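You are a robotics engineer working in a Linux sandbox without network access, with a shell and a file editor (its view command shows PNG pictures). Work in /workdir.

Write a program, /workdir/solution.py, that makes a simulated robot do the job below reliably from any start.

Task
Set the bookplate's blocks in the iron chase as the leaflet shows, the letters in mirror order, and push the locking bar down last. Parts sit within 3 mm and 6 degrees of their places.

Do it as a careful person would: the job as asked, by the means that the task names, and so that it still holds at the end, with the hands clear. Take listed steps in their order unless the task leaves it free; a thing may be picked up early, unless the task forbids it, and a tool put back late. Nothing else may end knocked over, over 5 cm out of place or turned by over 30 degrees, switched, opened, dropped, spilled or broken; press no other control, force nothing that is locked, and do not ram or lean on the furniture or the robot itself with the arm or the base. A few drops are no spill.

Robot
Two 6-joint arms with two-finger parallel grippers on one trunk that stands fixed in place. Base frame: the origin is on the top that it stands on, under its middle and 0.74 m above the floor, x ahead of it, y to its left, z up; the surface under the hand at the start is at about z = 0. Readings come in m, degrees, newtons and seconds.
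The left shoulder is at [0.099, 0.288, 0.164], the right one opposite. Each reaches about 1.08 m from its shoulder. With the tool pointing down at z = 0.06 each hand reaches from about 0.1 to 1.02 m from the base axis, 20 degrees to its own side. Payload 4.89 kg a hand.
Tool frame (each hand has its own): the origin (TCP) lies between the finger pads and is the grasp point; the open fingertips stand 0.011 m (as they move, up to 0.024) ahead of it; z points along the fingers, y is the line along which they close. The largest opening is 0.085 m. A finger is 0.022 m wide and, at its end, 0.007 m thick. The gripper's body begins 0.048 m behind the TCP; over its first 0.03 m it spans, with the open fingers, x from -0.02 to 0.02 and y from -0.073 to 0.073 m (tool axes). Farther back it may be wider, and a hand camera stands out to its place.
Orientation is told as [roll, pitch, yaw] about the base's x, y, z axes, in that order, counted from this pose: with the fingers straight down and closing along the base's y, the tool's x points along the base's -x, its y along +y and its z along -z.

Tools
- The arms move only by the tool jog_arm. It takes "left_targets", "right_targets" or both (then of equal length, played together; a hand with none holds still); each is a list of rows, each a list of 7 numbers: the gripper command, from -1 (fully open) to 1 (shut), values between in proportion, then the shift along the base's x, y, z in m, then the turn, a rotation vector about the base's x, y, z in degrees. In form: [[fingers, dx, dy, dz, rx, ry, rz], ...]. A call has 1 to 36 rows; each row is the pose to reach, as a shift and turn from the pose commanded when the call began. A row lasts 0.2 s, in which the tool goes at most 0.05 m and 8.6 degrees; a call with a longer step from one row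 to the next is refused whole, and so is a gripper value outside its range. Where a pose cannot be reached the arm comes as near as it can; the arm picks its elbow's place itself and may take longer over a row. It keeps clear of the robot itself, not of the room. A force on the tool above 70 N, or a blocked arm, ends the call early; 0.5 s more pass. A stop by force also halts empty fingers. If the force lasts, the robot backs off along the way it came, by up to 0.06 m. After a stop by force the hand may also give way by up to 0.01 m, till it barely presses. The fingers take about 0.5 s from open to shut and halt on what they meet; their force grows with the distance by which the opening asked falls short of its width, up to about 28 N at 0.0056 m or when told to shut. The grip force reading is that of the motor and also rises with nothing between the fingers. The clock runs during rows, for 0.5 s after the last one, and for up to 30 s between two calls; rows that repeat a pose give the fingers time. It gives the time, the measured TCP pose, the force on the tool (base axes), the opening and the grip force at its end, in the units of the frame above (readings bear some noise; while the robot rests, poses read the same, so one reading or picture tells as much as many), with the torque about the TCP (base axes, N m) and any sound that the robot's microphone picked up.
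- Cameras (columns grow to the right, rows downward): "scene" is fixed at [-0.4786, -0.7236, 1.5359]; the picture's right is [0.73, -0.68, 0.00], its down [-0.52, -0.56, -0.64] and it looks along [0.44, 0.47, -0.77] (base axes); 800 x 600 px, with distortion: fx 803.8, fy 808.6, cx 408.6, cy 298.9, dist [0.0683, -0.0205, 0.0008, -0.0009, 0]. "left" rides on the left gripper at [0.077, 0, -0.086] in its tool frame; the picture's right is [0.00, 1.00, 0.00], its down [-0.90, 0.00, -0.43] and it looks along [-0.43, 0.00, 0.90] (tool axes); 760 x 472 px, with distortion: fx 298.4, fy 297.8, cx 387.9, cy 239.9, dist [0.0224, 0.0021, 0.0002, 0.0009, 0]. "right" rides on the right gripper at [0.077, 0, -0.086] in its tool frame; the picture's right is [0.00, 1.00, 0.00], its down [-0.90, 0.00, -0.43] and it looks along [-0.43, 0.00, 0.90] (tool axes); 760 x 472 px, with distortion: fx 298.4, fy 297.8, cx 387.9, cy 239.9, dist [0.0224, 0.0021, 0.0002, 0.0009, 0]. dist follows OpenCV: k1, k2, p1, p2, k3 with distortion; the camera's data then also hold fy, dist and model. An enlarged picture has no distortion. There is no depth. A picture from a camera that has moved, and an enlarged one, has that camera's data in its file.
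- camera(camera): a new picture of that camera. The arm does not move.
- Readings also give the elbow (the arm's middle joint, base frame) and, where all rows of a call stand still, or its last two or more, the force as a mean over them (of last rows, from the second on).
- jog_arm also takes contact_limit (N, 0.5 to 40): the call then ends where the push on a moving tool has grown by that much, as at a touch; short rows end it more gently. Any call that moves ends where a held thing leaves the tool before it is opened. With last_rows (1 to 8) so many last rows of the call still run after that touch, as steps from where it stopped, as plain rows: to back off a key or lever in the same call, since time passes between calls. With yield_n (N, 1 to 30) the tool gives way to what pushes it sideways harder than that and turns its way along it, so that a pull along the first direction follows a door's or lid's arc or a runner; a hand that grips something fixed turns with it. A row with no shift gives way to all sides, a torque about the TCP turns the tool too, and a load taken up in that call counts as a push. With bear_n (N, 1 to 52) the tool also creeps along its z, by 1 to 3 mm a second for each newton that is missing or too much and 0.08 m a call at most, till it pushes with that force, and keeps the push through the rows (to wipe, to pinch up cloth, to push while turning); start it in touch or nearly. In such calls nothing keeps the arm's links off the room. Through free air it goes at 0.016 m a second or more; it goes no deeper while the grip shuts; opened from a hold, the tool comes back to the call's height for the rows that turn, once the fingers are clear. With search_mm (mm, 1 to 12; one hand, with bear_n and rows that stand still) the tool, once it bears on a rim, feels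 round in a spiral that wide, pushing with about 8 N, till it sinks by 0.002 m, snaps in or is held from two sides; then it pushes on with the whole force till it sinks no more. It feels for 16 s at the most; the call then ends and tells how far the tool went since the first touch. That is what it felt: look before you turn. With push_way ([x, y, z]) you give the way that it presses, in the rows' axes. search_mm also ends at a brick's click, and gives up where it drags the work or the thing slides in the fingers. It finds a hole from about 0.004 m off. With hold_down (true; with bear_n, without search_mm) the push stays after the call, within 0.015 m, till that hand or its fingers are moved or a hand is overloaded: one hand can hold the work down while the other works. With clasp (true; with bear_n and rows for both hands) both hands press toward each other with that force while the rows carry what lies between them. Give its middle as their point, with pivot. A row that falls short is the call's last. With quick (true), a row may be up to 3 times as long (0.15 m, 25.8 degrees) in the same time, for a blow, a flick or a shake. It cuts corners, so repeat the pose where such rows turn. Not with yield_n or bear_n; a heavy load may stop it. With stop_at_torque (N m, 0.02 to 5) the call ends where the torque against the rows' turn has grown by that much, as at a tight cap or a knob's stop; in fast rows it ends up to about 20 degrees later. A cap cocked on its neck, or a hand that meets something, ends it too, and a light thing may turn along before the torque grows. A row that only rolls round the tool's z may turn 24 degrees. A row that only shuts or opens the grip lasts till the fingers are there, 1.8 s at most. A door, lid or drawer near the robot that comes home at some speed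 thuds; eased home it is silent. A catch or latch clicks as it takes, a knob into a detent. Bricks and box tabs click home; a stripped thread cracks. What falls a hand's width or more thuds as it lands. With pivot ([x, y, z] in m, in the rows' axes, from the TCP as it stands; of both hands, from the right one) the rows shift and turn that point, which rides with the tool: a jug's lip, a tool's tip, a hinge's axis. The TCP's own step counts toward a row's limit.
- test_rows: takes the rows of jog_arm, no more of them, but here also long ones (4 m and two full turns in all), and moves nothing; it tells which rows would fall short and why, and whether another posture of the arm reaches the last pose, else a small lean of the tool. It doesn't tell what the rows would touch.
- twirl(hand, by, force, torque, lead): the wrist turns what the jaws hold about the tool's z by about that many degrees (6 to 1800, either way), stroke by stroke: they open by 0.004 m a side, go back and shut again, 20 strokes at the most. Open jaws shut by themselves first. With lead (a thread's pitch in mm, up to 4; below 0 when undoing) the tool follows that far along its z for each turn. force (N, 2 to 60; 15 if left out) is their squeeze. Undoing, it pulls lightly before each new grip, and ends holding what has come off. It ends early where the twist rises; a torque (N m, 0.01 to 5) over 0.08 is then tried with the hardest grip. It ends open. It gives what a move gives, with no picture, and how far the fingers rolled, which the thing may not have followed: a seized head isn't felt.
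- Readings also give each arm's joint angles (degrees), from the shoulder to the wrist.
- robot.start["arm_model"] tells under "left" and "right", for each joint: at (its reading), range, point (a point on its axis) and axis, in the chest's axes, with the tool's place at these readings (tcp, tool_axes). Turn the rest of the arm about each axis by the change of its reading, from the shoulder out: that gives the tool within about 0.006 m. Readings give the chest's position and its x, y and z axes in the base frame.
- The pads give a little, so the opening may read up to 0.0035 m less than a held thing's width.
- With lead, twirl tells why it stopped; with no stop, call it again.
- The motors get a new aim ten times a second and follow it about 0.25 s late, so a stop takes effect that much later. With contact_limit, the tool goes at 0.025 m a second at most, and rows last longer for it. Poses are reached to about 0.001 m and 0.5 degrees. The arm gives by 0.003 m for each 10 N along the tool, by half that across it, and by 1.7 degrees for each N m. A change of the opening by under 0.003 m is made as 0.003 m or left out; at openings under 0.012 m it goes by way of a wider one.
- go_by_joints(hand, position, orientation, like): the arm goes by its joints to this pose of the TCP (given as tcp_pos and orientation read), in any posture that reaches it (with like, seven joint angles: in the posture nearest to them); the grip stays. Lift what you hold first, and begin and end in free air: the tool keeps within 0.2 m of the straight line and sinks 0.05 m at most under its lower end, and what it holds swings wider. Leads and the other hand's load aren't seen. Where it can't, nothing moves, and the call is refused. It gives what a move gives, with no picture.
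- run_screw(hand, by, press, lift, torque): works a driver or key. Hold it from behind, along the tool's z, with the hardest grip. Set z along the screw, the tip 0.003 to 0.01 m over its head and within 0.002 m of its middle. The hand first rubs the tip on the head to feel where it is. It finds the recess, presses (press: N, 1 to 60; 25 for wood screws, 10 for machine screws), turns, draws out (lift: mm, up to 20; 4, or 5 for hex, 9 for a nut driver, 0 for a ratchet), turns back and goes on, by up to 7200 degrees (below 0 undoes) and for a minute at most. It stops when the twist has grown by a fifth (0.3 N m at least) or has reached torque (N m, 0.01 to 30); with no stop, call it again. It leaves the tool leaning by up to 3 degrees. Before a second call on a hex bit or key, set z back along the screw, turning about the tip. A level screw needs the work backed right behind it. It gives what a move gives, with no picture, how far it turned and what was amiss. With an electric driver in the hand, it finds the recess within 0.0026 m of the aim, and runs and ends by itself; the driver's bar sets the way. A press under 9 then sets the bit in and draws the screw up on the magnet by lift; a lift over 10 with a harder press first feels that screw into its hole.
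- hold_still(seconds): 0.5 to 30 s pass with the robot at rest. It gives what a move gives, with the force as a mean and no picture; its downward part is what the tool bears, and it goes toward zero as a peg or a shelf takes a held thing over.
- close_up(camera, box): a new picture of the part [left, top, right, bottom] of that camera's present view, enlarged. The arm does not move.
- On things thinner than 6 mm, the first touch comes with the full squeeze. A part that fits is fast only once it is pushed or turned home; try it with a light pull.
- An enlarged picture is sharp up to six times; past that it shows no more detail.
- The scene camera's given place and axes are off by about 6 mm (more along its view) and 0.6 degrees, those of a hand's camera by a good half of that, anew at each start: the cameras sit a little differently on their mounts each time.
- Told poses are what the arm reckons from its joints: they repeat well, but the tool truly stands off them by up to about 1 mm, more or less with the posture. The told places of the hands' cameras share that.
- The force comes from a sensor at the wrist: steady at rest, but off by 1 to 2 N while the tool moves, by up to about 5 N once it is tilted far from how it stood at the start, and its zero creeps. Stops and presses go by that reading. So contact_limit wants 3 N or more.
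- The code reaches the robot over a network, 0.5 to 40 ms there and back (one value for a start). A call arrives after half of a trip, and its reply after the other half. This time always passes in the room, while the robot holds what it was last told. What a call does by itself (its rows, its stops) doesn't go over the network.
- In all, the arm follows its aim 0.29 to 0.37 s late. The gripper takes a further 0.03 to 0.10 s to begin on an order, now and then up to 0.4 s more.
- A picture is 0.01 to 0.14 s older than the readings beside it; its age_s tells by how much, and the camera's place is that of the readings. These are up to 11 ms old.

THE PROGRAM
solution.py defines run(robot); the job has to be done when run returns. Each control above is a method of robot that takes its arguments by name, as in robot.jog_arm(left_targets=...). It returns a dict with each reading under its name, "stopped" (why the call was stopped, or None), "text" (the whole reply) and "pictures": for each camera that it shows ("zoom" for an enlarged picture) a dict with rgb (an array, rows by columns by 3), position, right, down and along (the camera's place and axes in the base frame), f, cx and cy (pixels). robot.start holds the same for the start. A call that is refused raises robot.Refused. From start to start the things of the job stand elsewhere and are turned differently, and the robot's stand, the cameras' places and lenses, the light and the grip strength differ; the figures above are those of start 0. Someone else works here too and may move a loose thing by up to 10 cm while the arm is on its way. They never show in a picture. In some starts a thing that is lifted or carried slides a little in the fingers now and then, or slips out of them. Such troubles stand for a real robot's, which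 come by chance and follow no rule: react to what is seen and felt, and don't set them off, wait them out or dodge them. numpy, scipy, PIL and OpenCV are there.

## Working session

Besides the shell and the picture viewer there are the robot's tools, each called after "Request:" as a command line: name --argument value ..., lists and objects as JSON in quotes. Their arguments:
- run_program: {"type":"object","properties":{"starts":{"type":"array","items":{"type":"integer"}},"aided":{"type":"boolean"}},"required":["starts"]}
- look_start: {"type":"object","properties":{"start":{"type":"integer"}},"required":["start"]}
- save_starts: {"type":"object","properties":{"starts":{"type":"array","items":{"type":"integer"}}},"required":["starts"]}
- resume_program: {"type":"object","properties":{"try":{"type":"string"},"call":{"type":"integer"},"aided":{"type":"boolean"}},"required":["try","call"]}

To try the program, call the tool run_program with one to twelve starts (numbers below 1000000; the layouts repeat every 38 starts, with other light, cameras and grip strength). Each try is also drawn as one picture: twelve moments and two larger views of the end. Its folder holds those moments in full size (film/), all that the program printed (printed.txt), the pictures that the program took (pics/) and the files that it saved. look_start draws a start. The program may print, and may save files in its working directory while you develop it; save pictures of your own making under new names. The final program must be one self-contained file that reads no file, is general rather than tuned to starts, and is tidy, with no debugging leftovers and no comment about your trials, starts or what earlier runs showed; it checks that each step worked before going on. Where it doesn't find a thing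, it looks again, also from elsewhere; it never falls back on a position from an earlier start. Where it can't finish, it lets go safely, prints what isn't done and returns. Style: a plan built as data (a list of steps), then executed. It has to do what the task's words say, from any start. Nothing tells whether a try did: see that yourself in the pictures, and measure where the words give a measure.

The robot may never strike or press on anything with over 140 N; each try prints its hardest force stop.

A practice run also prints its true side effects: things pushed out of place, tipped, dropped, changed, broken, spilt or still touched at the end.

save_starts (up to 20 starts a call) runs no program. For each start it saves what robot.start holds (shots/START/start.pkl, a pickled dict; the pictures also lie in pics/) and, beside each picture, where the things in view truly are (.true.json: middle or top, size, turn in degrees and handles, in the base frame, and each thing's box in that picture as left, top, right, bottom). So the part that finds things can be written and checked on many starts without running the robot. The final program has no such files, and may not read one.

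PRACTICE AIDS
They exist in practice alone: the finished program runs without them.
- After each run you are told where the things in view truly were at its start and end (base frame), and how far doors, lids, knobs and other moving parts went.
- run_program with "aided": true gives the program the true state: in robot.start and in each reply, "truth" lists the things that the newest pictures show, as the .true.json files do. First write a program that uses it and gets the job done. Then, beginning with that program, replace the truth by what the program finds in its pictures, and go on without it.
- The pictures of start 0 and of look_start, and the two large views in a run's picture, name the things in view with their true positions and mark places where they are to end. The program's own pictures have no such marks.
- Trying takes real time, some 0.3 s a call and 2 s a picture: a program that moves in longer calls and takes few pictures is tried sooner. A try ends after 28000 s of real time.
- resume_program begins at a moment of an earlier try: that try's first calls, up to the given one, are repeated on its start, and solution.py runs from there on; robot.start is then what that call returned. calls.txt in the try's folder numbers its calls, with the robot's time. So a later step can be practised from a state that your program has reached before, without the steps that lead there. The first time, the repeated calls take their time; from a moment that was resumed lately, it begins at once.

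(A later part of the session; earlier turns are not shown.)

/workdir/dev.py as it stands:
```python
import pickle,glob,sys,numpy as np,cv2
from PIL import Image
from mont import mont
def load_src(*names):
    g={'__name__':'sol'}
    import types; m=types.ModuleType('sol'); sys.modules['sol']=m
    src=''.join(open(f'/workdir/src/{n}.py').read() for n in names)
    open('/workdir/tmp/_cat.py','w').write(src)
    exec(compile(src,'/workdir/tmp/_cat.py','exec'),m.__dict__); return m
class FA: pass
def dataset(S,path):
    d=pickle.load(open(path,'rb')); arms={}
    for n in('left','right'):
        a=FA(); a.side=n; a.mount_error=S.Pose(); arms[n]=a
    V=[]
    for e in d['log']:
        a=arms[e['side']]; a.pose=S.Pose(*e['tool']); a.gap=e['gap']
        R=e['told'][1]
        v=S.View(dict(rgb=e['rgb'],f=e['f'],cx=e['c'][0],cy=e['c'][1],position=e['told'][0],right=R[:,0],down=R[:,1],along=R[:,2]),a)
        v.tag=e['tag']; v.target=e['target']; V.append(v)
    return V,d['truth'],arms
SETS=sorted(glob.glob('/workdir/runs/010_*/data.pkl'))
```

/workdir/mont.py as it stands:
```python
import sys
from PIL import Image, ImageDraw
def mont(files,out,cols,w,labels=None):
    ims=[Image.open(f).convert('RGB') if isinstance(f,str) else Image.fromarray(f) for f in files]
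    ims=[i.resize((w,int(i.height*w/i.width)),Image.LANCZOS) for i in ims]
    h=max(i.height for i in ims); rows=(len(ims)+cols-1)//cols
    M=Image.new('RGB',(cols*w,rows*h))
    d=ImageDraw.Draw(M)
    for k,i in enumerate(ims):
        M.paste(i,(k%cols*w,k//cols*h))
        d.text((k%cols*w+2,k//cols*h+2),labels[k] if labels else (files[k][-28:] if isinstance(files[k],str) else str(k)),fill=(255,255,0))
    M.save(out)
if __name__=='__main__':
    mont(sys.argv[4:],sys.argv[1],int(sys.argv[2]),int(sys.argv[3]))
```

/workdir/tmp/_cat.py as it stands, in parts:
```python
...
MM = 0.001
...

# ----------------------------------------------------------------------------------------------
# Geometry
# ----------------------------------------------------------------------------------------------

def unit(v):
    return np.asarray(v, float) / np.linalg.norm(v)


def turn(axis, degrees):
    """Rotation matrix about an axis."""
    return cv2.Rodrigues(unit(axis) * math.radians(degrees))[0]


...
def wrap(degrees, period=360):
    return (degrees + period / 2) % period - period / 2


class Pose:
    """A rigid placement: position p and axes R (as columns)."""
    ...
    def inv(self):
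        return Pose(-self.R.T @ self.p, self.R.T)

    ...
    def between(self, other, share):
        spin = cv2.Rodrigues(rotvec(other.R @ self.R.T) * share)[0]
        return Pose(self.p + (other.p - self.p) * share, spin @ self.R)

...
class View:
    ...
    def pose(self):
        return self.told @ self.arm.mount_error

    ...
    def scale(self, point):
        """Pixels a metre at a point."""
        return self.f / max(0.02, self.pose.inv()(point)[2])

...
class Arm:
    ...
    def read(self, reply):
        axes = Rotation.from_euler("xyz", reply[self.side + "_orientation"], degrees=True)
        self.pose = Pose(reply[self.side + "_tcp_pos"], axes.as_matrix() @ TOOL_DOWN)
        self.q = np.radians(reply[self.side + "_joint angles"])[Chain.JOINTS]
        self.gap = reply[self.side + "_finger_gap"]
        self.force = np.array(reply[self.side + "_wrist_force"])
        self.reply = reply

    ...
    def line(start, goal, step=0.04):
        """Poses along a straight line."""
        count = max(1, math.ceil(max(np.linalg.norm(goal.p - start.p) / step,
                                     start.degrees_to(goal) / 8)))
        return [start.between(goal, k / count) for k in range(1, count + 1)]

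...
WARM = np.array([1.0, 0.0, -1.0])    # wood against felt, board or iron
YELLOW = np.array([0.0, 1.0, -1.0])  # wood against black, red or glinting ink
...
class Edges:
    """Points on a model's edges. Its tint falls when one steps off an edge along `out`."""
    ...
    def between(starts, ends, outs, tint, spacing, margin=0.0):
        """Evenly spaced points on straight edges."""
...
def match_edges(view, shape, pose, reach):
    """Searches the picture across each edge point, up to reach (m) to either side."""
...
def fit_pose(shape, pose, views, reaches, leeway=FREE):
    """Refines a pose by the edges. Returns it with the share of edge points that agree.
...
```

View /workdir/tmp/m.png

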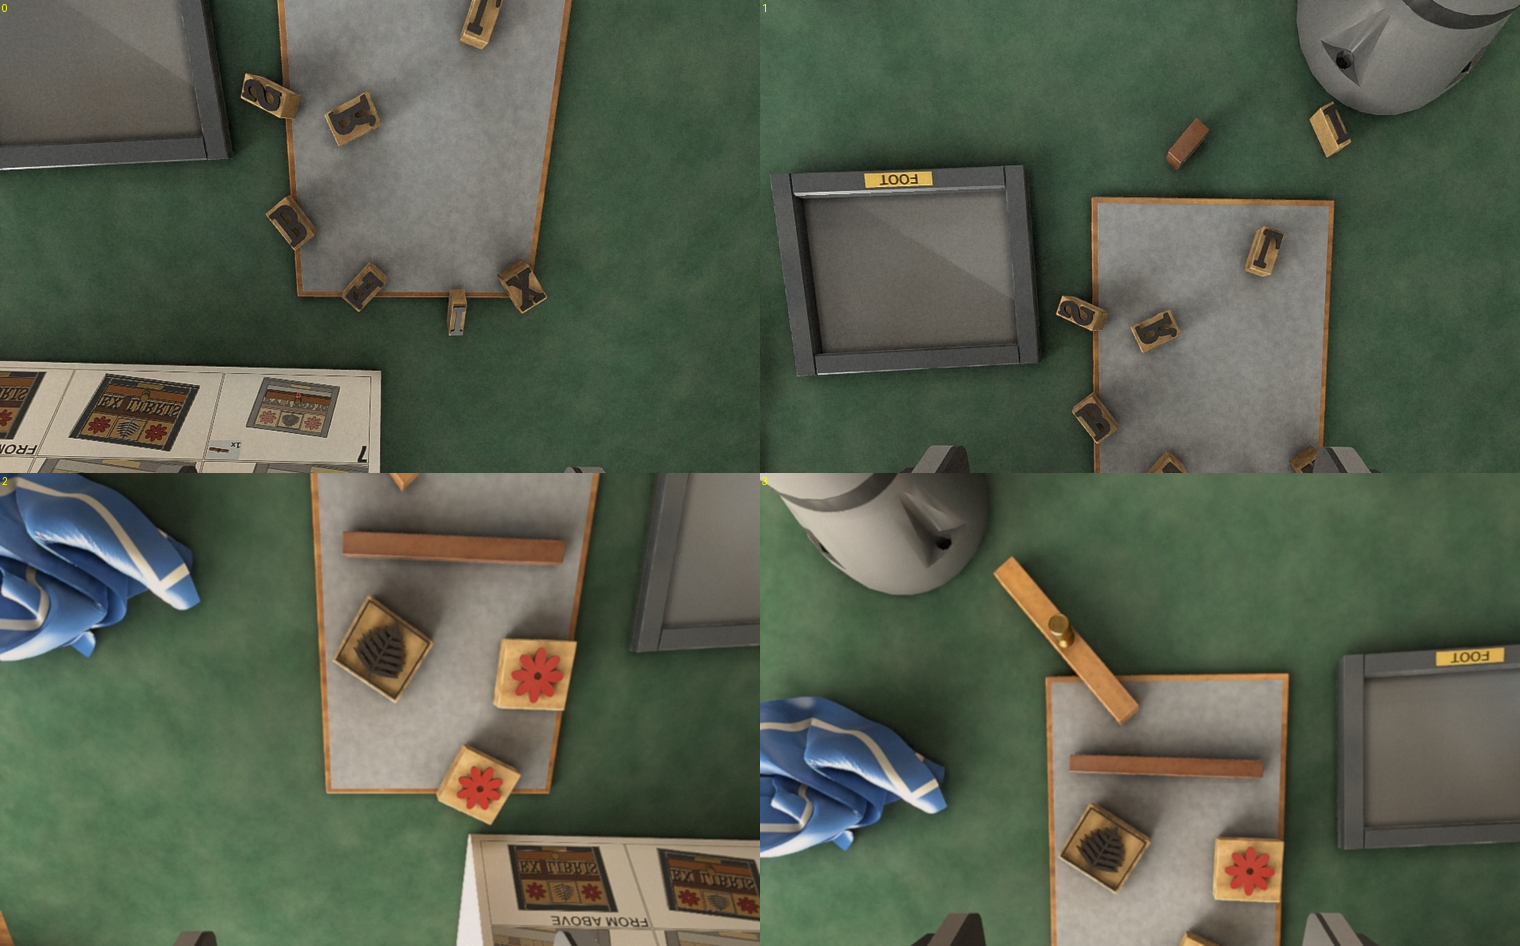

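View /workdir/tmp/m2.png

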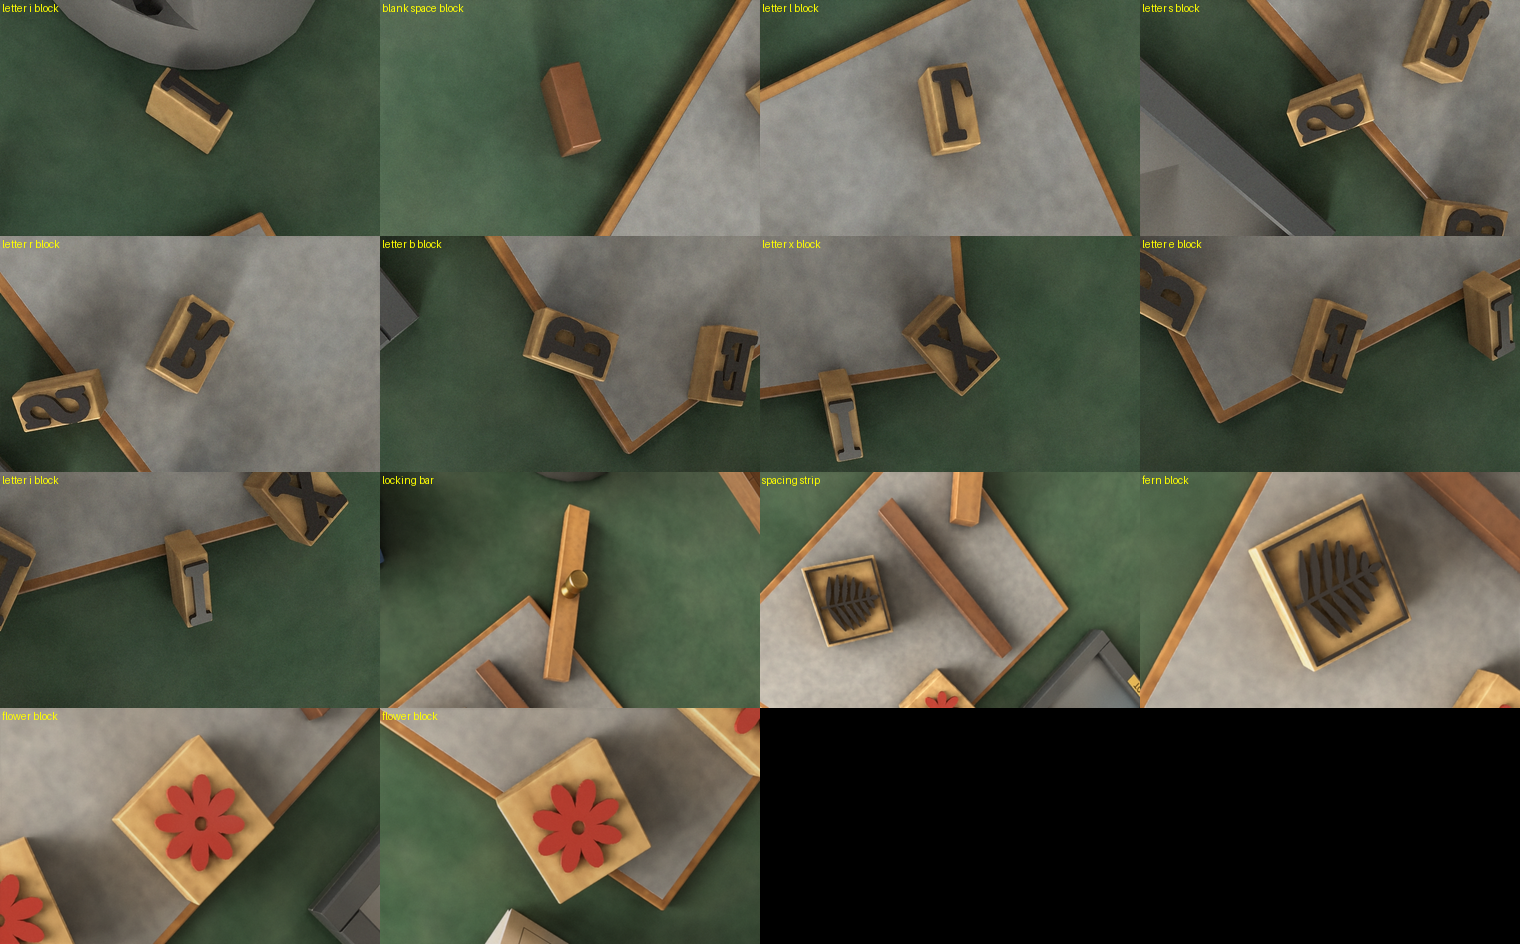

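```bash
cd /workdir && cat fmtp.py && python3 -c "
import pickle,numpy as np,cv2
o=pickle.load(open('tmp/outl.pkl','rb'))
for k in ('fern block','flower block'):
    print(k,[len(l) for l in o[k]])
    for l in o[k]: print(' '.join('%d,%d'%tuple(p) for p in np.reshape(l,(-1,2))))
"
```

```text
import sys,re
for l in open(sys.argv[1]):
    l=l.strip()
    l=re.sub(r'(right|left) hand would fall short: row \d+ \(','',l).replace('the arm would meet ','').replace('no clear posture reaches the last pose from here','NP').replace('every row is in reach','OK').replace(' m and 0.0 degrees','').replace('it does with the tool turned by','lean').replace('degrees about the base axes','')
    print(l[:170])
fern block [148, 8, 13]
-2,210 -10,204 -16,190 -14,154 -48,164 -66,164 -76,160 -70,148 -46,132 -8,122 -8,104 -10,90 -14,90 -34,102 -64,114 -100,120 -124,118 -120,112 -92,92 -64,78 -12,68 -8,64 -8,44 -10,28 -18,30 -56,52 -94,66 -118,70 -162,72 -158,66 -104,34 -46,16 -12,10 -8,0 -10,-28 -14,-30 -70,-2 -104,10 -118,12 -136,18 -188,22 -184,16 -144,-6 -104,-26 -54,-42 -34,-42 -10,-50 -8,-56 -8,-88 -14,-90 -38,-76 -100,-48 -182,-32 -196,-30 -200,-34 -128,-76 -60,-98 -10,-108 -8,-116 -8,-146 -14,-148 -56,-126 -106,-106 -188,-90 -196,-90 -196,-94 -162,-114 -104,-142 -72,-154 -10,-166 -6,-176 -6,-206 4,-206 6,-202 6,-176 10,-166 72,-154 104,-142 162,-114 196,-94 196,-90 188,-90 106,-106 56,-126 14,-148 8,-146 8,-116 10,-108 60,-98 128,-76 192,-40 200,-32 182,-32 100,-48 38,-76 14,-90 8,-88 8,-56 10,-50 34,-42 54,-42 104,-26 144,-6 184,16 188,22 136,18 118,12 104,10 70,-2 12,-30 8,-20 8,0 12,10 46,16 104,34 118,44 142,56 158,66 162,72 118,70 94,66 56,52 18,30 10,28 8,44 8,64 12,68 64,78 92,92 120,112 124,118 100,120 64,114 34,102 14,90 10,90 8,104 8,122 46,132 70,148 76,160 66,164 48,164 14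,154 16,168 14,194 10,204 4,210
-264,234 -266,-230 -262,-234 258,-236 264,-232 264,234 110,236 -258,236
-252,220 -248,224 -178,226 248,224 254,218 256,184 256,-154 252,-220 246,-224 -250,-224 -254,-216 -256,-154 -256,184
flower block [82, 14]
-2,196 -20,188 -32,168 -38,136 -38,98 -40,96 -44,96 -66,120 -96,142 -120,148 -132,144 -142,138 -146,124 -144,102 -130,76 -98,44 -96,40 -136,38 -174,28 -190,16 -196,4 -196,-4 -184,-22 -168,-32 -136,-38 -96,-40 -98,-44 -130,-76 -144,-102 -146,-124 -144,-132 -138,-142 -120,-148 -96,-142 -66,-120 -44,-96 -40,-96 -38,-144 -30,-172 -22,-186 -14,-192 2,-196 20,-188 32,-168 38,-136 38,-98 40,-96 44,-96 66,-120 96,-142 120,-148 132,-144 142,-138 146,-124 144,-102 130,-76 98,-44 96,-40 136,-38 174,-28 190,-16 196,-4 196,4 184,22 168,32 136,38 96,40 98,44 130,76 144,102 146,124 144,132 138,142 120,148 96,142 66,120 44,96 40,96 38,144 30,172 22,186 14,192
-2,30 8,30 18,24 28,14 30,6 28,-14 14,-28 2,-30 -8,-30 -18,-24 -28,-14 -30,-6 -28,14 -14,28
```

```bash
cd /workdir && python3 - <<'E'
letters=open('tmp/letters.txt').read()
src='''

# ----------------------------------------------------------------------------------------------
# Shapes of the parts
# ----------------------------------------------------------------------------------------------

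PALE, BROWN, BLACK, RED = 1, 2, 3, 4  # colours of surfaces; 0 is the background

# Reliefs as they look from above, in 0.1 mm about the block's middle. "/" begins a hole.
GLYPHS = {
''' + letters + '''}
HALF_FERN = ("6,-204 6,-176 10,-166 72,-154 104,-142 196,-92 106,-106 56,-126 8,-148 8,-110 60,-98 "
             "128,-76 200,-32 100,-48 8,-90 8,-52 54,-42 104,-26 188,22 104,10 10,-30 10,10 46,16 "
             "104,34 162,72 94,66 10,28 8,66 64,78 92,92 124,118 64,114 10,90 8,122 46,132 76,160 "
             "48,164 14,154 14,194 4,210")
PETAL = "40,96 38,136 32,168 20,188 0,196 -20,188 -32,168 -38,136"


def outlines(text):
    return [np.array([pair.split(",") for pair in loop.split()], float) * 0.1 * MM
            for loop in text.split("/")]


def circle(radius):
    angles = np.linspace(0, 2 * math.pi, 16, endpoint=False)
    return radius * np.c_[np.cos(angles), np.sin(angles)]


def rectangle(half_x, half_y):
    return np.array([[-1, -1], [1, -1], [1, 1], [-1, 1]]) * [half_x, half_y]


def at_height(points, z):
    return np.c_[points, np.full(len(points), z)]


def fill(canvas, loops, colour):
    cv2.fillPoly(canvas, [np.int32(np.round(loop * 16)) for loop in loops], colour, shift=4)


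@dataclass
class Crest:
    """A prism on top of a block, from low to high over its body."""
    loops: list
    low: float
    high: float
    colour: int


class Block:
    """A wooden box with a relief or a knob. Its frame lies in the middle of the box."""

    ROUNDING = 0.6 * MM

    def __init__(self, name, size, colour, crests=(), two_way=False):
        self.name, self.colour, self.crests, self.two_way = name, colour, crests, two_way
        self.half = np.array(size) * MM / 2
        self.corners = self.half * [[i, j, k] for i in (-1, 1) for j in (-1, 1) for k in (-1, 1)]
        self.top = self.half[2] + max([0] + [crest.high for crest in crests])
        self.radius = float(np.linalg.norm([*self.half[:2], self.top]))
        self.spacing = max(1.6 * MM, self.radius / 22)
        self.colours = sorted({colour} | {crest.colour for crest in crests})
        self.rims = [self.rim(crest) for crest in crests if crest.colour != colour]

    def rim(self, crest):
        """Edge points round the foot of an inked relief; `out` leads into the ink."""
        starts = np.concatenate(crest.loops)
        ends = np.concatenate([np.roll(loop, -1, axis=0) for loop in crest.loops])
        outs = (ends - starts)[:, ::-1] * [1, -1]
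        outs /= np.linalg.norm(outs, axis=1, keepdims=True)
        for k, probe in enumerate((starts + ends) / 2 + outs * 0.02 * MM):
            around = sum(cv2.pointPolygonTest(np.float32(loop / MM), tuple(probe / MM), False) > 0
                         for loop in crest.loops)
            outs[k] *= 1 if around % 2 else -1
        long = np.linalg.norm(ends - starts, axis=1) > 0.9 * MM
        return Edges.between(at_height(starts[long], self.half[2]), at_height(ends[long], self.half[2]),
                             at_height(outs[long], 0), YELLOW, self.spacing), crest.high

    def paint(self, canvas, project, eye):
        """Paints its colours as seen from eye. project takes its own points to the canvas."""
        def paint_body():
            fill(canvas, [cv2.convexHull(np.float32(project(self.corners)))[:, 0]], self.colour)

        if eye[2] > self.half[2]:
            paint_body()
        for crest in self.crests:
            ends = np.cumsum([len(loop) for loop in crest.loops])[:-1]
            points = np.concatenate(crest.loops)
            low, high = (project(at_height(points, self.half[2] + z)) for z in (crest.low, crest.high))
            layers = 2 + int(np.linalg.norm(high[0] - low[0]) / 1.5)
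            for share in np.linspace(0, 1, min(layers, 12)):
                fill(canvas, np.split(low + share * (high - low), ends), crest.colour)
        if eye[2] <= self.half[2]:
            paint_body()

    def silhouette(self, eye):
        starts, ends, outs = [], [], []
        for k, along in enumerate(np.eye(3)):
            i, j = (k + 1) % 3, (k + 2) % 3
            for a, b in ((-1, -1), (-1, 1), (1, -1), (1, 1)):
                if (a * eye[i] > self.half[i]) != (b * eye[j] > self.half[j]):
                    corner = a * np.eye(3)[i] + b * np.eye(3)[j]
                    middle = corner * (self.half - self.ROUNDING)
                    out = unit(np.cross(along, eye - middle))
                    out *= np.sign(out @ corner)
                    middle = middle + out * self.ROUNDING
                    starts.append(middle - along * self.half[k])
                    ends.append(middle + along * self.half[k])
                    outs.append(out)
        return Edges.between(starts, ends, outs, WARM, self.spacing, 1 * MM)

    def edges(self, eye):
        """The points where, seen from eye, its wood borders on something else."""
        edges = self.silhouette(eye)
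        for rim, high in self.rims if eye[2] > self.top else ():
            hidden = np.sum((eye - rim.points) * rim.out, axis=1) > 0
            edges += Edges(rim.points + np.outer(hidden, Z * high), rim.along, rim.out, rim.tint)
        size = 300
        sight = unit(eye)
        right = unit(np.cross(sight, [0.6, 0.7, 0.1]))
        axes = np.array([right, np.cross(sight, right)]).T * size / (2.4 * self.radius)

        def project(points):
            rays = points - eye
            return rays @ axes * (np.linalg.norm(eye) / -(rays @ sight))[:, None] + size / 2

        canvas = np.zeros((size, size), np.uint8)
        self.paint(canvas, project, eye)
        at = project(edges.points)
        across = (project(edges.points + edges.along * MM) - at)[:, ::-1] * [1, -1]
        across *= np.sign(np.sum(across * (project(edges.points + edges.out * MM) - at), axis=1))[:, None]
        across *= max(2.2, 0.7 * MM * size / (2.4 * self.radius)) / (np.linalg.norm(across, axis=1, keepdims=True) + 1e-9)
        inside, outside = (canvas[tuple(np.int32(np.clip(np.round(p), 0, size - 1)).T[::-1])]
                           for p in (at - across, at + across))
        return edges[(inside == self.colour) & (outside != self.colour)]


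def inked(name, size, loops, ink, two_way=False):
    return Block(name, (*size, 20), PALE, [Crest(loops, 0, 3 * MM, ink)], two_way)


def make_blocks():
    widths = {"E": 19.05, "X": 23.7, "L": 17.65, "I": 12.1, "B": 20.45, "R": 22.0, "S": 16.1}
    blocks = [inked(name, (width, 34), outlines(GLYPHS[name]), BLACK, two_way=name == "I")
              for name, width in widths.items()]
    half = outlines(HALF_FERN)[0]
    fern = [np.r_[half, half[::-1] * [-1, 1]], rectangle(26.7 * MM, 23.7 * MM),
            rectangle(25.4 * MM, 22.3 * MM)]
    petals = np.concatenate([outlines(PETAL)[0] @ turn(Z, 45 * k)[:2, :2].T for k in range(8)])
    knob = [Crest([circle(5 * MM)], 0, 13 * MM, PALE), Crest([circle(8 * MM)], 13 * MM, 26 * MM, PALE)]
    blocks += [inked("fern", (58, 52), fern, BLACK),
               inked("flower", (49.3, 52), [petals, circle(3.1 * MM)], RED, two_way=True),
               Block("space", (13.7, 34, 20), BROWN, two_way=True),
               Block("strip", (157, 14, 14), BROWN, two_way=True),
               Block("bar", (157, 20, 14), PALE, knob, two_way=True)]
    return {block.name: block for block in blocks}


BLOCKS = make_blocks()
'''
open('src/e_shapes.py','w').write(src)
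E
cat >> dev.py <<'E'
def calibrated(S,path):
    V,T,A=dataset(S,path); m=pickle.load(open('/workdir/tmp/mounts.pkl','rb'))[path]
    for k,a in A.items(): a.mount_error=S.Pose(*m[k])
    return V,T,A
def kind(name):
    if name.startswith('letter'): return name.split()[1].upper()
    return {'fern block':'fern','flower block':'flower','blank space block':'space','spacing strip':'strip','locking bar':'bar'}.get(name)
def draw(S,v,shape,pose,reach=0.001):
    im=v.rgb.astype('uint8').copy(); m=S.match_edges(v,shape,pose,reach)
    if m:
      for p,f,w in zip(v.project(pose(m.points)),m.found,m.weights):
        cv2.circle(im,tuple(np.int32(p*16)),24,(0,255,255) if w>.2 else (255,0,0),-1,cv2.LINE_AA,4)
    return im
def crop(v,im,p,r):
    c=v.project(p); h=int(r*v.scale(p)); 
    return cv2.getRectSubPix(im,(2*h,2*h),(float(c[0]),float(c[1])))
E
cat > t_fit.py <<'E'
from dev import *
import time
S=load_src('a_base','b_arm','d_fit','e_shapes'); globals().update({k:v for k,v in vars(S).items() if not k.startswith('__')})
np.set_printoptions(precision=2,suppress=True,linewidth=160)
ims=[];SM=[]
for p in SETS:
    V,T,A=calibrated(S,p)
    for t in T:
        k=kind(t['name'])
        if not k or t['tilt']>0: continue
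        vs=[v for v in V if v.tag==t['name'] and np.linalg.norm(v.target-t['centre'])<0.005]
        if len(vs)<2: continue
        b=BLOCKS[k]; P0=Pose([*t['centre'][:2],t['foot_top_z'][0]+b.half[2]],turn(Z,t['yaw']))
        t0=time.time(); P,q=fit_pose(b,P0,vs,[.002,.001,.0005,.0004])
        if p==SETS[0]: print(k,(P.p-P0.p)/MM,'%.1f %.1f q %.2f  %.2fs'%(wrap(P.yaw-P0.yaw),P.tilt,q,time.time()-t0))
        if p==SETS[0]: ims.append(crop(vs[0],draw(S,vs[0],b,P),P.p,b.radius*1.1))
        for v in vs:
            c=np.zeros(v.rgb.shape[:2],'uint8'); b.paint(c,lambda x:v.project(P(x)),P.inv()(v.pose.p))
            sm=cv2.GaussianBlur(v.rgb,(0,0),1.0)
            for col in [0]+b.colours:
                m=cv2.erode((c==col).astype('uint8'),np.ones((5,5)))>0
                if col==0: m&=cv2.dilate((c>0).astype('uint8'),np.ones((61,61)))>0
                px=sm[m]; px=px[np.random.permutation(len(px))[:150]]
                SM.append((p,v.arm.side,k,col,px,q))
mont(ims,'tmp/m.png',5,300)
pickle.dump(SM,open('tmp/samples.pkl','wb'))
print(sorted((round(s[5],2),s[2]) for s in SM if s[3]==0)[:20:2])
E
python3 t_fit.py
```

```text
E [ 0.02 -0.09  1.05] -0.4 0.3 q 0.71  0.02s
X [ 0.03 -0.1   1.16] -1.3 0.4 q 0.60  0.02s
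space [ 0.21  0.43 -0.87] -0.2 0.6 q 0.76  0.01s
B [ 0.04 -0.05  0.93] -1.0 0.2 q 0.59  0.02s
R [-0.07  0.03  1.44] -0.5 0.5 q 0.68  0.02s
I [-0.53 -0.16  0.38] -0.7 1.0 q 0.79  0.02s
fern [-0.4  -0.61  1.22] -0.1 0.2 q 0.72  0.04s
flower [-0.29 -0.69  1.17] -0.4 0.2 q 0.76  0.02s
flower [-0.67 -0.35  1.1 ] -0.3 1.7 q 0.56  0.02s
strip [-0.29 -0.23  0.76] -0.5 0.7 q 0.86  0.02s
L [-0.02  0.07  1.23] -1.1 0.4 q 0.78  0.02s
[(0.42, 'B'), (0.45, 'S'), (0.5, 'L'), (0.53, 'flower'), (0.54, 'R'), (0.54, 'X'), (0.55, 'space'), (0.55, 'space'), (0.56, 'E'), (0.56, 'I')]
```

View /workdir/tmp/m.png

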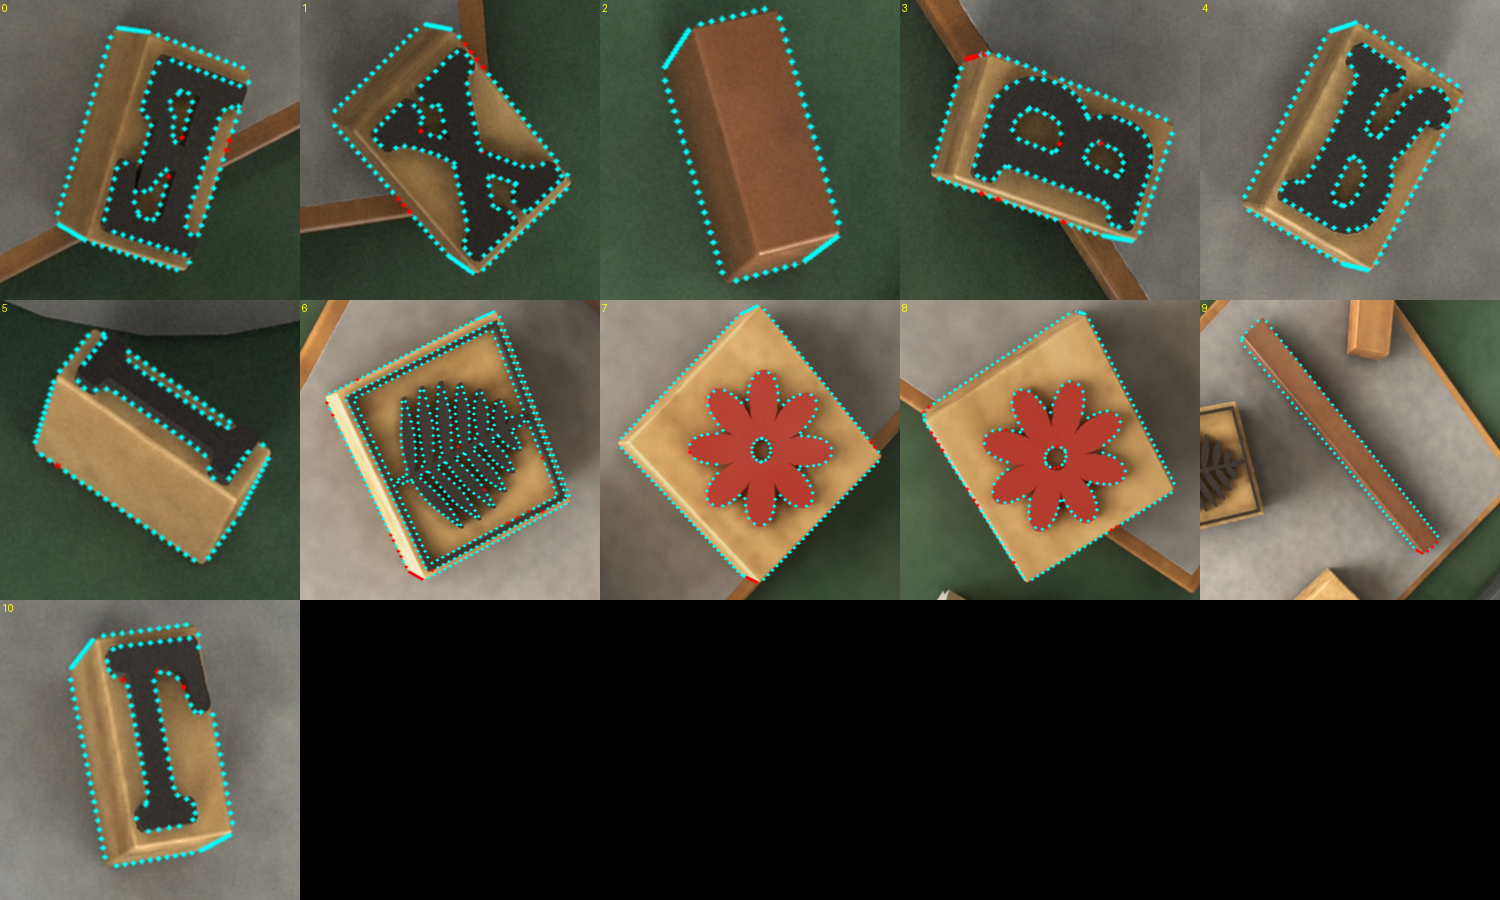

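```bash
cd /workdir && cat > t_col.py <<'E'
import pickle,numpy as np,cv2
from PIL import Image
SM=pickle.load(open('tmp/samples.pkl','rb'))
W=500
A=np.full((W,W,3),255,'uint8');B=A.copy();C=A.copy()
cols={0:(0,160,0),1:(230,180,0),2:(140,60,20),3:(0,0,0),4:(255,0,0),5:(0,0,255)}
for p,side,k,col,px,q in SM:
    if k=='bar' and col: col=5
    px=px[:40]
    L=px.sum(1)+30; w=(px[:,0]-px[:,2])/L; y=(px[:,1]-px[:,2])/L; l=np.log(L)
    for a,b,c in zip(w,y,l):
        cv2.circle(A,(int((a+.2)/.8*W),int((.3-b)/.4*W)),1,cols[col],-1)
        cv2.circle(B,(int((a+.2)/.8*W),int((7-c)/3.2*W)),1,cols[col],-1)
for I in (A,B):
    for a in np.arange(-.1,.6,.1): cv2.line(I,(int((a+.2)/.8*W),0),(int((a+.2)/.8*W),W),(200,200,200)); cv2.putText(I,'%.1f'%a,(int((a+.2)/.8*W),W-5),0,.4,(0,0,0))
for b in (0,.1,.2): cv2.line(A,(0,int((.3-b)/.4*W)),(W,int((.3-b)/.4*W)),(200,200,200)); cv2.putText(A,'%.1f'%b,(0,int((.3-b)/.4*W)),0,.4,(0,0,0))
for c in (75,100,150,200,300,500): cv2.line(B,(0,int((7-np.log(c))/3.2*W)),(W,int((7-np.log(c))/3.2*W)),(200,200,200)); cv2.putText(B,str(c),(0,int((7-np.log(c))/3.2*W)),0,.4,(0,0,0))
Image.fromarray(np.hstack([A,B])).save('tmp/m.png')
E
python3 t_col.py
```

```text
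(no output)
```

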